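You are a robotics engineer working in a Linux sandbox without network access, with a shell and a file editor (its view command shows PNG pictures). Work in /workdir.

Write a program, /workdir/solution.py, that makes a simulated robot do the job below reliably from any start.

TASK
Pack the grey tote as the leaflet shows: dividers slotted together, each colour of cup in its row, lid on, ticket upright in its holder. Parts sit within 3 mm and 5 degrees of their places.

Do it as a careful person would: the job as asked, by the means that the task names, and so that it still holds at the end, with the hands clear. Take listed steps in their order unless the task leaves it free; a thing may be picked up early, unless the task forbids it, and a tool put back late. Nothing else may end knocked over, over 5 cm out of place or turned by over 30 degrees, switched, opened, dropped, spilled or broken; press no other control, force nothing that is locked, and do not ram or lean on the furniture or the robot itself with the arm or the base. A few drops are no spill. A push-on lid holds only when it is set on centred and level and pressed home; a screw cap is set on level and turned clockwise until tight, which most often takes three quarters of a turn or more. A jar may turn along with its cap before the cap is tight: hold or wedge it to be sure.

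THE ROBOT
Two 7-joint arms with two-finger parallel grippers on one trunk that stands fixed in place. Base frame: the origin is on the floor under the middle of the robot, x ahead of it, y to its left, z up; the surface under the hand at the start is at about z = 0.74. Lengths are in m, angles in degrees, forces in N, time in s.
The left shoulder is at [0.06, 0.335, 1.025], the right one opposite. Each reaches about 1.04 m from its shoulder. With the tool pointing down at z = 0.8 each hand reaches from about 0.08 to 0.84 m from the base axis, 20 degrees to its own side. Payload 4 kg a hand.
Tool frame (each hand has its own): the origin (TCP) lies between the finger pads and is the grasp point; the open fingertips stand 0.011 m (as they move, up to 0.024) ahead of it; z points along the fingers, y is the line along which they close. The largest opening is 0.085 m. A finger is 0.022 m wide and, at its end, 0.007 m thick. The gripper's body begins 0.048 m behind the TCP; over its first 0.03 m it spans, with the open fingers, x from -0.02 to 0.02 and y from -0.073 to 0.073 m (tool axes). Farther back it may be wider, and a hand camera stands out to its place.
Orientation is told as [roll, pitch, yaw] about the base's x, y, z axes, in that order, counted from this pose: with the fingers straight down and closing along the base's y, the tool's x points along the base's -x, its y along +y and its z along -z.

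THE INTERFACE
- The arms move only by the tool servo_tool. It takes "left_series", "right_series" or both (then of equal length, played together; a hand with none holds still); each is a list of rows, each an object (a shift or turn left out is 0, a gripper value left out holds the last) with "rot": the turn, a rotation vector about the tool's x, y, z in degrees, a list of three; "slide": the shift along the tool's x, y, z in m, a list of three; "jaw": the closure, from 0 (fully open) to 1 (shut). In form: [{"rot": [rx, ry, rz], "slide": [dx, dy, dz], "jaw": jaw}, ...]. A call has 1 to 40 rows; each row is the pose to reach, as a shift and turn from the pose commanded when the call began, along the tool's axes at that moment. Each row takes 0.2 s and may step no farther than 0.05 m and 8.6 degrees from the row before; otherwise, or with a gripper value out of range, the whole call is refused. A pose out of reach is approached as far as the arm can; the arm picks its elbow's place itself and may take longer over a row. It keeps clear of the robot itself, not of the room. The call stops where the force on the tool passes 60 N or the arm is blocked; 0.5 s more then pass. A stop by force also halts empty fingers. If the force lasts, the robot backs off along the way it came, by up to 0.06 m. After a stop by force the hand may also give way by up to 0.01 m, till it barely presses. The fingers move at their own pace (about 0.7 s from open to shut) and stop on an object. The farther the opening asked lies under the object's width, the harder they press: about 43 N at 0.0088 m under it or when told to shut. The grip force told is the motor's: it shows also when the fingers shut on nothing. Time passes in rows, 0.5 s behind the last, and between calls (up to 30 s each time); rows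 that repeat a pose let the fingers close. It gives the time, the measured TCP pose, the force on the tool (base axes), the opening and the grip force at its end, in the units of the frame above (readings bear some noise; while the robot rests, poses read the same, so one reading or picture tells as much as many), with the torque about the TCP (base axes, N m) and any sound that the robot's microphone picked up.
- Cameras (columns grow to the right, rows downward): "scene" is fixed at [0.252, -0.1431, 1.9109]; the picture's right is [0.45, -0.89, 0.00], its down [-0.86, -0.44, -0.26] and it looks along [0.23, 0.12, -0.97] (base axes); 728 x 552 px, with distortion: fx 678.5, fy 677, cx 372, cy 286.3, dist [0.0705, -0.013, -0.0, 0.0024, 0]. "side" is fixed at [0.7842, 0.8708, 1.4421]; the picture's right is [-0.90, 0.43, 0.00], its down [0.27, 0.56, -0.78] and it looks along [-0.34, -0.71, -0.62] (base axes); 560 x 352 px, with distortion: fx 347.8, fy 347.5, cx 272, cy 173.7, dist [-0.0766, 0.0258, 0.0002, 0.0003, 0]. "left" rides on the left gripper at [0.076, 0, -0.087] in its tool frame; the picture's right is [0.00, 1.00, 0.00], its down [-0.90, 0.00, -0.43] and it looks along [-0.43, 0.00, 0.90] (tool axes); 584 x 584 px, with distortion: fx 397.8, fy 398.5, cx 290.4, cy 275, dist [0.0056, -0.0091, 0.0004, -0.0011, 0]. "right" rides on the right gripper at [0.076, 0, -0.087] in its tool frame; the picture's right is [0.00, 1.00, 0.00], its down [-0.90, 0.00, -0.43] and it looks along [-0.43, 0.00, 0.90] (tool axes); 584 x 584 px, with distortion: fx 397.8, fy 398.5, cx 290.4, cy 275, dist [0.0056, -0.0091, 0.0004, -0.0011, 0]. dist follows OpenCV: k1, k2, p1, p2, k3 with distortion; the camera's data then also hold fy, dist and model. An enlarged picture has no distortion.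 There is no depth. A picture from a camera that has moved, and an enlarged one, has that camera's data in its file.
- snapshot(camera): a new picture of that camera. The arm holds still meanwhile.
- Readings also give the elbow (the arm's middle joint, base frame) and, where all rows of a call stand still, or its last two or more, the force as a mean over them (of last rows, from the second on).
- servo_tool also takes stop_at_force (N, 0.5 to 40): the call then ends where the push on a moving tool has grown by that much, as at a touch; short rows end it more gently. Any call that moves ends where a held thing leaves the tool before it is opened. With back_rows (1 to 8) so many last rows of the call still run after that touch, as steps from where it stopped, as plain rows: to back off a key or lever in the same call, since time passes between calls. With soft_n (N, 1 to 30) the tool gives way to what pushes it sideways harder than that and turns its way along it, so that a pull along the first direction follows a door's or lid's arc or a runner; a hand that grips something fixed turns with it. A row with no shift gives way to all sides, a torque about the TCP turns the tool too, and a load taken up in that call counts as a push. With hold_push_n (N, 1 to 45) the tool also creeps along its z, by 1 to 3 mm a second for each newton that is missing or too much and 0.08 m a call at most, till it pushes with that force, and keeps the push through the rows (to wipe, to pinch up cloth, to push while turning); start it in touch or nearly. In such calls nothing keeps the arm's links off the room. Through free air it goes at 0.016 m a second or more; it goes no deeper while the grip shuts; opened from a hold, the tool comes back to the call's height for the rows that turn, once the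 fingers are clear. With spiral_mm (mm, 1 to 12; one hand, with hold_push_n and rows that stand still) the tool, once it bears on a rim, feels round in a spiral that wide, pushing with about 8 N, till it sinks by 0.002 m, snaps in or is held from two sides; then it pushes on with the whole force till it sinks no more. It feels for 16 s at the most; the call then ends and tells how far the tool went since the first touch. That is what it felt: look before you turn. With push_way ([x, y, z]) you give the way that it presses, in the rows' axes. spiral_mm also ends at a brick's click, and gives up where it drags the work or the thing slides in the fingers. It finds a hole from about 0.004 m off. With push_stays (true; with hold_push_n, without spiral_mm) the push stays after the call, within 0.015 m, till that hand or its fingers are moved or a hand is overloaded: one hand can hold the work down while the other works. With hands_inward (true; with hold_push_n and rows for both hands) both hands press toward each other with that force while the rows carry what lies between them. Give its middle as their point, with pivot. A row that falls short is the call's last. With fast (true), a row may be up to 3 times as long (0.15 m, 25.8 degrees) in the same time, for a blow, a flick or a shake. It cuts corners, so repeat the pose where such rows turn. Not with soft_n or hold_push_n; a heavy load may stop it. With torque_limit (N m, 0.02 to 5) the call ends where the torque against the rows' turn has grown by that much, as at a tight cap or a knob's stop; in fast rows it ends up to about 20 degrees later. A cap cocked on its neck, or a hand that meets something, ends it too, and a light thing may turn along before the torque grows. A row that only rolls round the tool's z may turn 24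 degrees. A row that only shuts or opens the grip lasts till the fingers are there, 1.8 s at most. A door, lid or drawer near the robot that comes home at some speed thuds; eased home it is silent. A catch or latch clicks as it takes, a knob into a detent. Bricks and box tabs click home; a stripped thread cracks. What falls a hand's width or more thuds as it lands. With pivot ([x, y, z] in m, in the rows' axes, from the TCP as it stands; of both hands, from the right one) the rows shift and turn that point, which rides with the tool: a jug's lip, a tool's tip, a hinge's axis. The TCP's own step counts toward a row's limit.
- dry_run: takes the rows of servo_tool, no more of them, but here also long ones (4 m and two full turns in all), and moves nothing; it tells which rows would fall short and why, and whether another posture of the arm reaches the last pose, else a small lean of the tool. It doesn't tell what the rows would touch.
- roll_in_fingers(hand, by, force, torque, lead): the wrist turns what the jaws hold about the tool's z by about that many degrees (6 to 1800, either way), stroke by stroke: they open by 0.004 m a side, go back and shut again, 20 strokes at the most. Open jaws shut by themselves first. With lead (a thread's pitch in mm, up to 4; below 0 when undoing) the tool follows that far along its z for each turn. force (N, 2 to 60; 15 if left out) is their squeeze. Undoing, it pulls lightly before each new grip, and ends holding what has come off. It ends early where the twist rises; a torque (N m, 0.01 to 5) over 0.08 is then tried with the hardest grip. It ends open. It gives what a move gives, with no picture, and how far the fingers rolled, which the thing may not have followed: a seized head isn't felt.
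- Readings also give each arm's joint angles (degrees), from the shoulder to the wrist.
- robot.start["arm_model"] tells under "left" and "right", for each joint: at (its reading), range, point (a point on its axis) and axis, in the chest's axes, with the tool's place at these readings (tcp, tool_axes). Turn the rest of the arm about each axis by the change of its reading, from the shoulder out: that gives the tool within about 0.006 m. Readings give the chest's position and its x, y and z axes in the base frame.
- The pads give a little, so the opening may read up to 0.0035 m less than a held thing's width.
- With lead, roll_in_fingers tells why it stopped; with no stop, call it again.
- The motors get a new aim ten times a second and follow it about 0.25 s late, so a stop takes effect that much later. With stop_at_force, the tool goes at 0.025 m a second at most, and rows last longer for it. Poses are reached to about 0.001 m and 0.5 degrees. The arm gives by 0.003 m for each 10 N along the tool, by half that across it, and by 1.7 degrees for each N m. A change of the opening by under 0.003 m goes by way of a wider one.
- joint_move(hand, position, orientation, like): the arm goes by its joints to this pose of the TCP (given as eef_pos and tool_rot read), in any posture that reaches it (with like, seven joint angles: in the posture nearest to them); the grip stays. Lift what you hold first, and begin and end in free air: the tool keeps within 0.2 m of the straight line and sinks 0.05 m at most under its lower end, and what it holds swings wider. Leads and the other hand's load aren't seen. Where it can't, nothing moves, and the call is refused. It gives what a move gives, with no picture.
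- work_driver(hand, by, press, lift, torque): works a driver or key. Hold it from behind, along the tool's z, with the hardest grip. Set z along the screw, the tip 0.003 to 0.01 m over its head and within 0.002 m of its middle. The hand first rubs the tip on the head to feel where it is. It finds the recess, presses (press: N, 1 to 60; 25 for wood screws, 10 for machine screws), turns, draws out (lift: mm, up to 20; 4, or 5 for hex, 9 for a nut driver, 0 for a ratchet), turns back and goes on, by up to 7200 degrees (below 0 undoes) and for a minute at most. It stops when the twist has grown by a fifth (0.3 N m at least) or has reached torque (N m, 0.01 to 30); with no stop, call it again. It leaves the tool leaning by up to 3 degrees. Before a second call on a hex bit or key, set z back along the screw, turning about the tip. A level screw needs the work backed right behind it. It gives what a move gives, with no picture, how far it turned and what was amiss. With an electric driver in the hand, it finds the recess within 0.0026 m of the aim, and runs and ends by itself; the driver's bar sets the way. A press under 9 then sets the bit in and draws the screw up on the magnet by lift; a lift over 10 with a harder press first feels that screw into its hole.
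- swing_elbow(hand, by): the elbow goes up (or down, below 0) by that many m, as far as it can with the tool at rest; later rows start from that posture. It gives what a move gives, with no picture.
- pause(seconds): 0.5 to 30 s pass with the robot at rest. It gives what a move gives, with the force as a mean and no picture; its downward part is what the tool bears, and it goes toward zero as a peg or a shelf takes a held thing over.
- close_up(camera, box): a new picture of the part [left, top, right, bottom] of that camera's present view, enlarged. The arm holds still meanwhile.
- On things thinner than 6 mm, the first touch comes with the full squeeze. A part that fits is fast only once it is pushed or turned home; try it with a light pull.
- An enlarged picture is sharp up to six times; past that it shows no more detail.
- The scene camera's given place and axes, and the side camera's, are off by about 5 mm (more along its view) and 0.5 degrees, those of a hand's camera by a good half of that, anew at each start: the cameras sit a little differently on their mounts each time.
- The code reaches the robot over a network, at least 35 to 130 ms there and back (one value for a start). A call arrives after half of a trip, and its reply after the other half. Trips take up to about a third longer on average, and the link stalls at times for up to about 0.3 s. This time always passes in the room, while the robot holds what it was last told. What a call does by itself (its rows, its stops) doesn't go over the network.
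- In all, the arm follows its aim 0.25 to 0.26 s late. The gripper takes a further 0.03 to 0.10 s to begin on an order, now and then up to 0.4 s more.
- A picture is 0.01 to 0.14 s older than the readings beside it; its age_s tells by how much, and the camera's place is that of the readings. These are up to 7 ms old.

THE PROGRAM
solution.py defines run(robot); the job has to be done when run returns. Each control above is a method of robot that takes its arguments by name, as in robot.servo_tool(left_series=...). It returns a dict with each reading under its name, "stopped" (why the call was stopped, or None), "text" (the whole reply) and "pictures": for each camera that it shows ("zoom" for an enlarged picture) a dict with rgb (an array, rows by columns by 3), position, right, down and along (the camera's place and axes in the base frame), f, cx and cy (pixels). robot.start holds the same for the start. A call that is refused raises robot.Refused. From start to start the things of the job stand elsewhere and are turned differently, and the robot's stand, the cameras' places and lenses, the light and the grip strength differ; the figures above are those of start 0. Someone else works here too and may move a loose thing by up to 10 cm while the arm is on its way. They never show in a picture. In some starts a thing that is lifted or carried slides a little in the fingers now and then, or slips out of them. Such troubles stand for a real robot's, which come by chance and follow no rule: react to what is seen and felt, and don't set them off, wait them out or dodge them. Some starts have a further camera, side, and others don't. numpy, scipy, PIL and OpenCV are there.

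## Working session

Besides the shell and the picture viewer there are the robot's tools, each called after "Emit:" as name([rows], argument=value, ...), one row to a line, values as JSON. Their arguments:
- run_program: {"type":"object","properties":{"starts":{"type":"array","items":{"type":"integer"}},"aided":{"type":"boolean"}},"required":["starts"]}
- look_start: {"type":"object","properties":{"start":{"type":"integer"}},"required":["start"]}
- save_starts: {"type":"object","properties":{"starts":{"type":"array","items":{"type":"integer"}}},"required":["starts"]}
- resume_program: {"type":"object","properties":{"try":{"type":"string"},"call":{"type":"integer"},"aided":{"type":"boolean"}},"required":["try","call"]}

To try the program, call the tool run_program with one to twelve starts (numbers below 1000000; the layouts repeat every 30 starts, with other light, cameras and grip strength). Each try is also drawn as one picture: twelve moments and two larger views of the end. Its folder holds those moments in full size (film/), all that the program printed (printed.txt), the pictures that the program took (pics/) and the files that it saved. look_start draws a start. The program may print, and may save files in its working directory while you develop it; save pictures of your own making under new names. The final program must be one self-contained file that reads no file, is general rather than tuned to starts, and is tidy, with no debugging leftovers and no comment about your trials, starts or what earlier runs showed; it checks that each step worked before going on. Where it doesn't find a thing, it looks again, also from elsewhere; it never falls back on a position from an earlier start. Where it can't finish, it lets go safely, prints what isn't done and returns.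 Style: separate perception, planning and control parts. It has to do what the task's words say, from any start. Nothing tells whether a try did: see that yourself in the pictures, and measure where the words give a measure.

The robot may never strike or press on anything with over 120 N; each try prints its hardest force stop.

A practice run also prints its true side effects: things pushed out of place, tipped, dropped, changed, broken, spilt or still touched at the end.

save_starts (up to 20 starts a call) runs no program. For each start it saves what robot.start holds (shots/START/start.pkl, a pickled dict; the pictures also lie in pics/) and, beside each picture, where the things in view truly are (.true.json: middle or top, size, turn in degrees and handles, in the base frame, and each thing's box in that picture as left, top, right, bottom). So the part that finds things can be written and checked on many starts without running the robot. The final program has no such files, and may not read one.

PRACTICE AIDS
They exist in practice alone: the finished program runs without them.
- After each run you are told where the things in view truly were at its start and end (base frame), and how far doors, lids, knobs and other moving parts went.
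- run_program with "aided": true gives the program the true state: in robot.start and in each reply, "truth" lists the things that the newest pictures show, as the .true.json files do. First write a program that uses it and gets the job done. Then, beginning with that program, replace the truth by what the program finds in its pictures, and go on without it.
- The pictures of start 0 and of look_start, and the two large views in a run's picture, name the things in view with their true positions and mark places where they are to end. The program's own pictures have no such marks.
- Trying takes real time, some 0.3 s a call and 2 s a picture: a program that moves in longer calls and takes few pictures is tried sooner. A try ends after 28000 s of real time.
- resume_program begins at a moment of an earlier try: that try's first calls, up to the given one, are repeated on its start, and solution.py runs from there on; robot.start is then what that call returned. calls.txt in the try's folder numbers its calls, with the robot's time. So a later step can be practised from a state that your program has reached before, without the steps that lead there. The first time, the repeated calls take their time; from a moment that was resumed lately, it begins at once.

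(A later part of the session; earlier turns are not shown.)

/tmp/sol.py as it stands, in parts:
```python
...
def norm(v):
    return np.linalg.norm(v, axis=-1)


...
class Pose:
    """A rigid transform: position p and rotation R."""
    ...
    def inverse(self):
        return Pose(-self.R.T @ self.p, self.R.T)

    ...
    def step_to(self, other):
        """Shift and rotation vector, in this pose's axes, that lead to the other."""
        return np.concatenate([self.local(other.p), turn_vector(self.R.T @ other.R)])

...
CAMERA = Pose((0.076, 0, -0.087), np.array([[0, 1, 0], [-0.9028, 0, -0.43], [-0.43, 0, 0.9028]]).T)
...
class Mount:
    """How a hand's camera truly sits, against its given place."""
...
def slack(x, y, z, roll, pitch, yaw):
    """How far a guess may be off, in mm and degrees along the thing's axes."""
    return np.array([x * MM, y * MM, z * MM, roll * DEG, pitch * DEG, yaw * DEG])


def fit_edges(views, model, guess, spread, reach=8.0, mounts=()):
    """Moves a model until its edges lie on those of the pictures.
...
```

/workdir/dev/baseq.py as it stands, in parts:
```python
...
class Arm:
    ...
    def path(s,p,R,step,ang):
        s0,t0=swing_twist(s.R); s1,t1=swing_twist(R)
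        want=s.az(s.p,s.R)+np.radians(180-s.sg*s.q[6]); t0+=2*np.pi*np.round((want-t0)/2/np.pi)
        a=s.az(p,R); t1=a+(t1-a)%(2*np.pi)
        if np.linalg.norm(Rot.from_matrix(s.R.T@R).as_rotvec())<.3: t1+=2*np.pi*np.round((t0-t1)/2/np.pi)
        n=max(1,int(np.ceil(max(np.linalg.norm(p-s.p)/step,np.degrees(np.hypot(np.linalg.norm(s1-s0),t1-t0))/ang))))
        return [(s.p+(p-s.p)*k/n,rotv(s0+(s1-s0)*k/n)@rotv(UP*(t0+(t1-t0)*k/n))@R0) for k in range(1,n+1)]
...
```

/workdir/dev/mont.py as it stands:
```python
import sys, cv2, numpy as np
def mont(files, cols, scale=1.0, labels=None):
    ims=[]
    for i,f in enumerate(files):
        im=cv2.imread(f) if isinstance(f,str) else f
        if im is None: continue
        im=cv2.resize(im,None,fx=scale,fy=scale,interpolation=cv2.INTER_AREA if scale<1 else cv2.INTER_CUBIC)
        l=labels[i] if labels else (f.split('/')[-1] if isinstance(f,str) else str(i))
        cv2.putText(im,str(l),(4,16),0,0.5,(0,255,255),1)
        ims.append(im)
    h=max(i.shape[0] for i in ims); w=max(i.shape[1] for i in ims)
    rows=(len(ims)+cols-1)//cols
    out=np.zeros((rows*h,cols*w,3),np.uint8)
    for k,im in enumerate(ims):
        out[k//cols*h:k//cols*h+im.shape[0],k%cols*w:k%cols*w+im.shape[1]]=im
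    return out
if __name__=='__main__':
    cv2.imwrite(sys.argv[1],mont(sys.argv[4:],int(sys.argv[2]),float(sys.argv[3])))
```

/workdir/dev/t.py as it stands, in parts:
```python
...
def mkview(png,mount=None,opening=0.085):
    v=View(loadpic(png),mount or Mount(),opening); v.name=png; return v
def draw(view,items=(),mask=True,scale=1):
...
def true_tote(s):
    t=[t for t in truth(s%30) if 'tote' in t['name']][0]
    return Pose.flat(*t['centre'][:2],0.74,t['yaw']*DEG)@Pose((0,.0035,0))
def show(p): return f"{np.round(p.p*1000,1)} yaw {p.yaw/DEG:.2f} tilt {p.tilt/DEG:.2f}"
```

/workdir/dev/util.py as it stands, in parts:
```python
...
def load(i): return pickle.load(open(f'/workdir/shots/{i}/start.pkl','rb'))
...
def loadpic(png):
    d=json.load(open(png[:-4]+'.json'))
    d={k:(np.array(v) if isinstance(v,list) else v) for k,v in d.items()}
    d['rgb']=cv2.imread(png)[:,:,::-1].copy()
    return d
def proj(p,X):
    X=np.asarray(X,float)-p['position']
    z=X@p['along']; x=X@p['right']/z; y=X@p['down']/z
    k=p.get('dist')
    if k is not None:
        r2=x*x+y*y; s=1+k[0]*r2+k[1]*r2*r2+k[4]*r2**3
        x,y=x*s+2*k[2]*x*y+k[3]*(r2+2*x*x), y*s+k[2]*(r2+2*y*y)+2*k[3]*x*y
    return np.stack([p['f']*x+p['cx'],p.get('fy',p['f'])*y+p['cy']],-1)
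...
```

View /workdir/v/a.png

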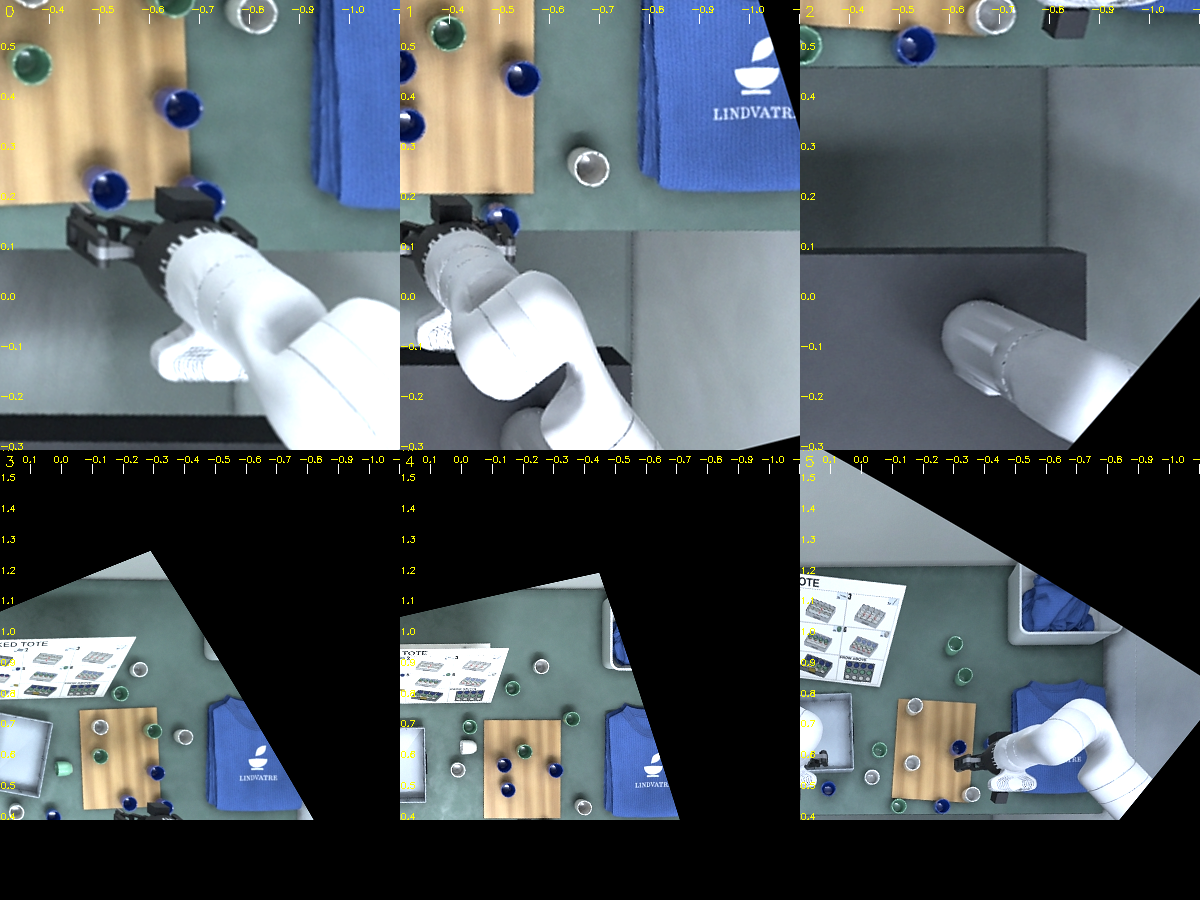

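```bash
cd /workdir && python3 - <<'EOF'
import cv2,numpy as np
a=cv2.imread('runs/013_start9/film.png'); print(a.shape)
b=cv2.imread('runs/013_start9/pics/000_side.png'); b=cv2.resize(b,None,fx=1.5,fy=1.5)
h=a.shape[0]; a=a[int(h*.6):]; a=cv2.resize(a,None,fx=b.shape[0]/a.shape[0]*.8,fy=b.shape[0]/a.shape[0]*.8); a=np.pad(a,((0,b.shape[0]-a.shape[0]),(0,0),(0,0)))
cv2.imwrite('v/a.png',np.hstack([a,b]))
EOF
```

```text
(1000, 1280, 3)
```

View /workdir/v/a.png

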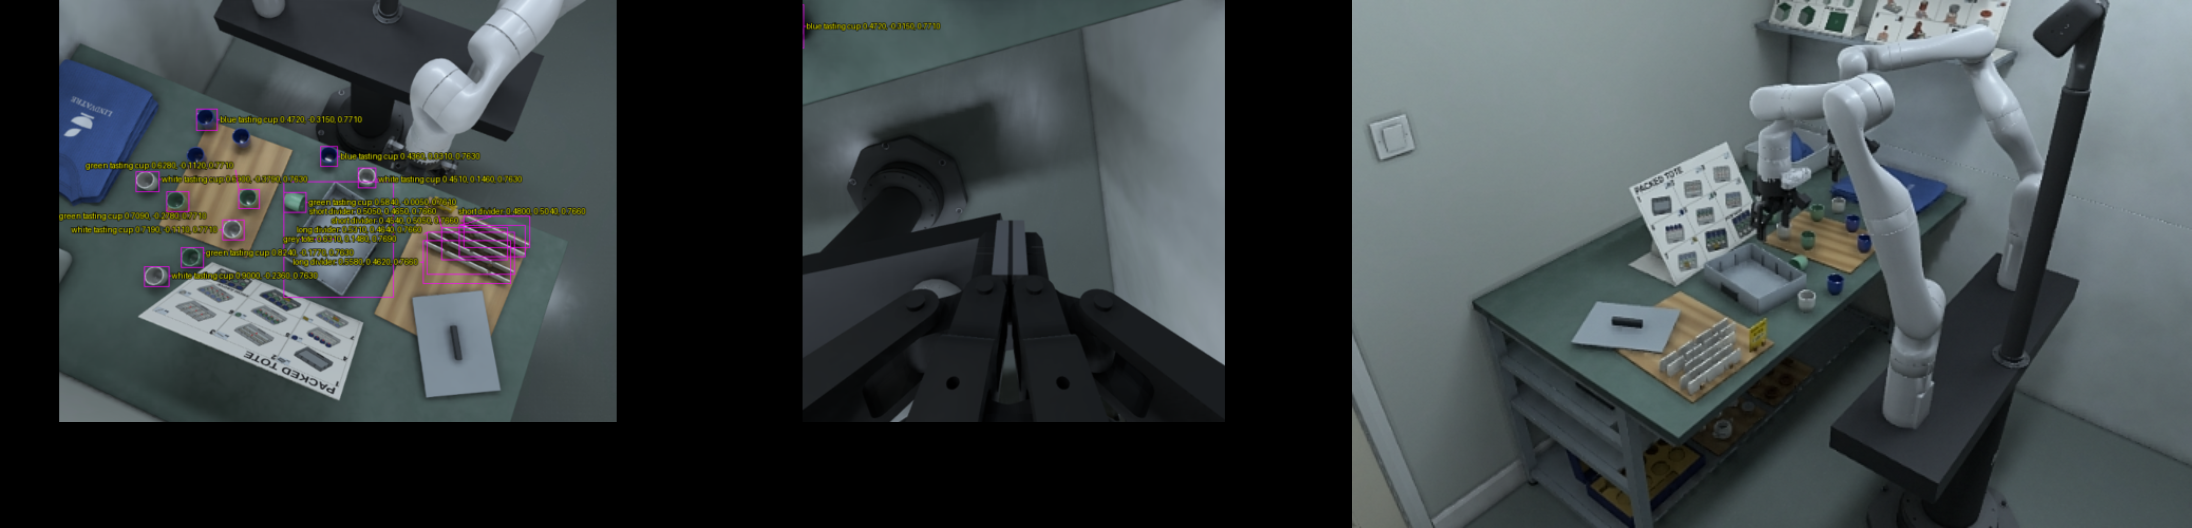

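```bash
cd /workdir && cat > /tmp/b.py <<'EOF'
import sys; sys.path.insert(0,'dev')
from t import *
from util import proj
ims=[]
for s in (9,12,29,23,16,19,5,2):
    f=f'shots/{s}/pics/000_side.png'
    if not os.path.exists(f): continue
    p=loadpic(f); t=true_tote(s).p
    print(s,t,p['position'],p['along'])
    if s not in (9,):continue
    for y in (-0.77,-0.60):
        xs=np.arange(1.3,-0.2,-.002); zs=np.arange(1.6,.7,-.002); Zg,Xg=np.meshgrid(zs,xs,indexing='ij')
        uv=proj(p,np.stack([Xg,np.full_like(Xg,y),Zg],-1)).astype(np.float32); im=cv2.remap(p['rgb'],uv[...,0],uv[...,1],cv2.INTER_CUBIC)[:,:,::-1].copy()
        for x in np.arange(-.2,1.3,.1): cv2.putText(im,f'{x:.1f}',(int((1.3-x)/.002)-8,440),0,.35,(0,255,255))
        for z in np.arange(.7,1.6,.1): cv2.putText(im,f'{z:.1f}',(0,int((1.6-z)/.002)+3),0,.35,(0,255,255))
        ims.append(im)
cv2.imwrite('v/a.png',np.hstack(ims))
EOF
python3 /tmp/b.py; python3 dev/mont.py v/b.png 4 0.7 $(ls shots/*/pics/000_side.png | head -16)
```

```text
9 [0.63 0.14 0.74] [-0.36  1.35  1.79] [ 0.53 -0.66 -0.52]
12 [0.58 0.2  0.74] [-0.49  1.25  1.81] [ 0.58 -0.6  -0.55]
29 [0.65 0.13 0.74] [0.46 0.91 1.6 ] [ 0.05 -0.66 -0.75]
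23 [0.6  0.14 0.74] [0.2  0.88 1.5 ] [ 0.27 -0.69 -0.67]
16 [0.56 0.09 0.74] [ 0.95 -0.5   1.64] [-0.42  0.44 -0.79]
19 [0.66 0.1  0.74] [ 0.43 -0.58  1.69] [ 0.3   0.46 -0.84]
5 [0.6  0.06 0.74] [0.33 0.75 1.53] [ 0.23 -0.65 -0.73]
2 [0.61 0.06 0.74] [ 0.94 -0.59  1.61] [-0.41  0.5  -0.77]
```

View /workdir/v/a.png

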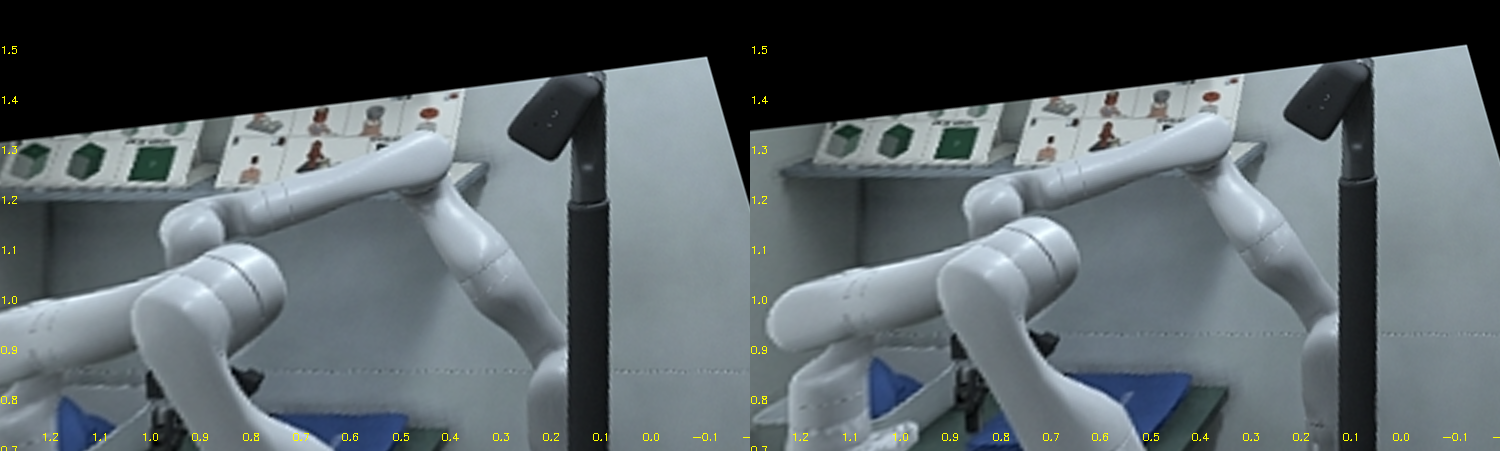

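View /workdir/v/b.png

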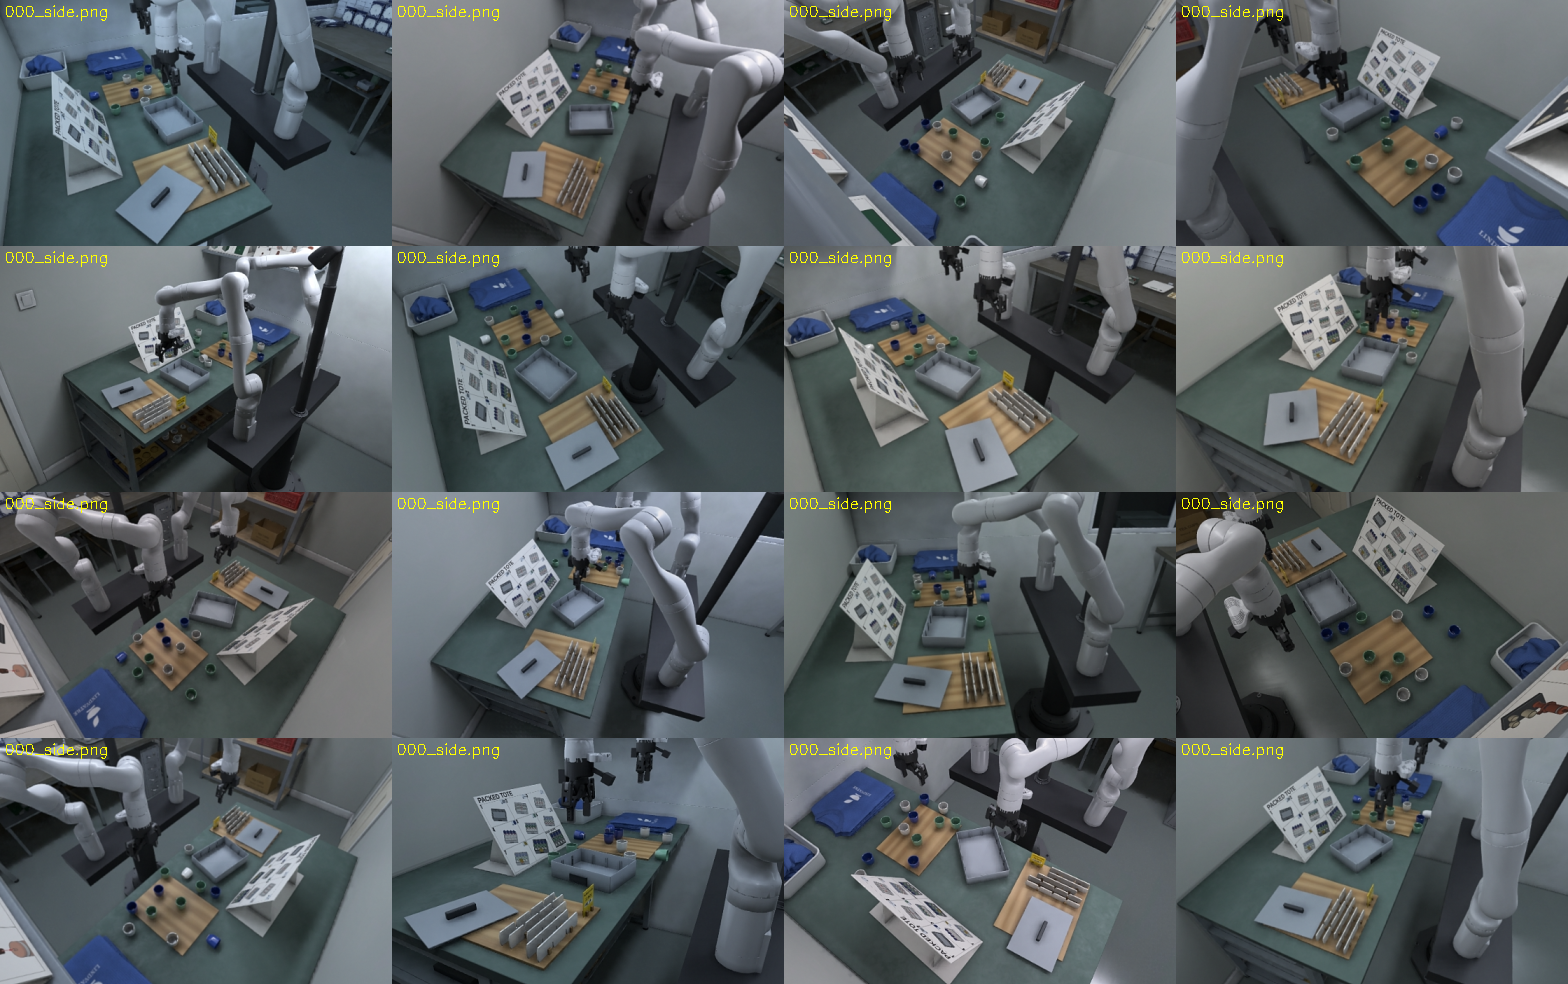

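```bash
cd /workdir
cat >> dev/t.py <<'EOF'
import pickle
def runviews(run,s):
    d=f'/workdir/runs/{run}_start{s}'; data=pickle.load(open(d+'/data.pkl','rb')); fs=[f for f in sorted(glob.glob(d+'/pics/*.png')) if '/000_' not in f]
    ms={'left':Mount(),'right':Mount()}; out=[]
    for f,e in zip(fs,data):
        v=mkview(f,ms[e['side']],e['opening']); v.tag=e['tag']; v.side=e['side']; v.tool=Pose(e['p'],e['R']); v.exact=Pose(e['pos'],e['axes']); v.opening=e['opening']; out.append(v)
    return out,ms
def mstep(m): return np.round(Pose().step_to(m.error)*[1e3,1e3,1e3,57.3,57.3,57.3],2)
EOF
cat > /tmp/a.py <<'EOF'
import sys; sys.path.insert(0,'dev')
from t import *
for s in (1,4,6,11,15,19):
    vs,ms=runviews('013',s)
    for side in ms:
        a=np.array([CAMERA.step_to(v.tool.inverse()@v.exact) for v in vs if v.side==side])*[1e3,1e3,1e3,57.3,57.3,57.3]
        print(s,side,'cam in tool',a.mean(0),'sd',a.std(0), 'json',max(norm(v.exact.p-v.given.p) for v in vs)*1e3)
    cal=[v for v in vs if v.tag=='cal']
    for side in ms:
        f=fit_edges([v for v in cal if v.side==side],tote_edges,true_tote(s),slack(10,10,3,.05,.05,3),12,[ms[side]])
        print('   ',side,show(f.pose),round(f.support,2),f.shown,mstep(ms[side]),f.doubt[[2,6,7,8]]*1e3)
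    if s==6: cv2.imwrite('v/a.png',mont([draw(v,[(f.pose,tote_edges)],False) for v in vs[:24]],6,.5))
EOF
python3 /tmp/a.py
```

```text
1 left cam in tool [ 0.03 -0.89  0.25 -0.06  0.01  0.05] sd [0.5  0.39 0.25 0.04 0.05 0.04] json 0.0
1 right cam in tool [-0.08 -0.64  0.59 -0.05 -0.01  0.04] sd [0.4  0.28 0.17 0.05 0.04 0.04] json 0.0
    left [585.5 -17.  738.9] yaw 24.59 tilt 0.01 1.0 955 [ 1.25  0.05  5.83 -0.13  0.02  0.17] [0.2  0.25 0.21 0.21]
    right [584.8 -16.7 739.2] yaw 24.48 tilt 0.01 1.0 981 [ 4.42 -1.72 -0.61 -0.01  0.17  0.32] [0.18 0.21 0.21 0.21]
4 left cam in tool [ 0.04 -0.78  0.21 -0.06 -0.04  0.07] sd [0.49 0.17 0.38 0.04 0.06 0.06] json 0.0
4 right cam in tool [ 0.12 -0.59  0.52 -0.04 -0.05  0.08] sd [0.3  0.3  0.26 0.06 0.07 0.05] json 0.0
    left [692.3 -13.1 738.3] yaw -94.90 tilt 0.03 1.0 992 [-4.11  2.81 -0.57 -0.33 -0.01 -0.18] [0.24 0.24 0.22 0.25]
    right [692.1 -12.4 738.8] yaw -95.53 tilt 0.03 1.0 965 [ 2.81  1.38  0.68 -0.03  0.02  0.65] [0.23 0.26 0.25 0.23]
6 left cam in tool [ 0.01 -1.07  0.38  0.03  0.   -0.05] sd [0.53 0.32 0.44 0.06 0.05 0.04] json 0.0
6 right cam in tool [ 0.04 -0.54  0.75  0.03  0.01 -0.06] sd [0.51 0.45 0.39 0.07 0.08 0.08] json 0.0
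    left [684.5 -43.9 739.2] yaw 79.27 tilt 0.01 1.0 984 [ 1.8   1.25 -0.62 -0.25  0.23 -0.03] [0.26 0.25 0.27 0.24]
    right [683.9 -43.5 739.2] yaw 79.32 tilt 0.03 0.98 964 [ 0.29  1.89 -2.49  0.17 -0.03 -0.1 ] [0.2  0.25 0.23 0.21]
11 left cam in tool [-0.1  -1.15  0.18 -0.01  0.01  0.  ] sd [0.49 0.24 0.34 0.04 0.03 0.03] json 0.0
11 right cam in tool [-0.11 -0.51  0.82 -0.03  0.02 -0.02] sd [0.32 0.21 0.27 0.04 0.03 0.04] json 0.0
    left [706.7 -53.2 739.8] yaw -178.12 tilt 0.01 0.99 883 [ 0.24  0.85 -2.54 -0.33  0.04 -0.05] [0.32 0.32 0.35 0.3 ]
    right [706.1 -52.8 737.4] yaw -178.46 tilt 0.01 0.9 946 [ 1.22 -1.21 -0.52  0.39  0.57  0.41] [0.24 0.23 0.23 0.25]
15 left cam in tool [ 0.12 -0.74  0.33 -0.03  0.03 -0.11] sd [0.49 0.45 0.27 0.04 0.04 0.05] json 0.0
15 right cam in tool [ 0.09 -0.52  0.81 -0.02  0.07 -0.07] sd [0.49 0.36 0.33 0.04 0.08 0.06] json 0.0
    left [531.2 -17.4 738.9] yaw 93.49 tilt 0.03 1.0 899 [-1.66  1.71  3.75 -0.01  0.29 -0.19] [0.2  0.25 0.21 0.21]
    right [531.5 -16.9 738.9] yaw 93.48 tilt 0.02 1.0 920 [-0.57  2.22  1.27  0.02 -0.   -0.08] [0.2  0.24 0.2  0.22]
19 left cam in tool [-0.18 -0.74  0.32 -0.01 -0.04 -0.05] sd [0.44 0.46 0.29 0.06 0.04 0.05] json 0.0
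19 right cam in tool [-0.   -0.52  0.65  0.01 -0.03 -0.06] sd [0.38 0.24 0.22 0.04 0.03 0.06] json 0.0
    left [657.3  95.8 738.8] yaw -90.65 tilt 0.03 1.0 928 [-0.88  0.93  4.61 -0.31  0.12 -0.51] [0.23 0.25 0.23 0.25]
    right [656.8  96.5 738.5] yaw -90.76 tilt 0.01 0.97 979 [-0.78 -3.31  2.04 -0.16 -0.1  -0.36] [0.24 0.25 0.3  0.24]
```

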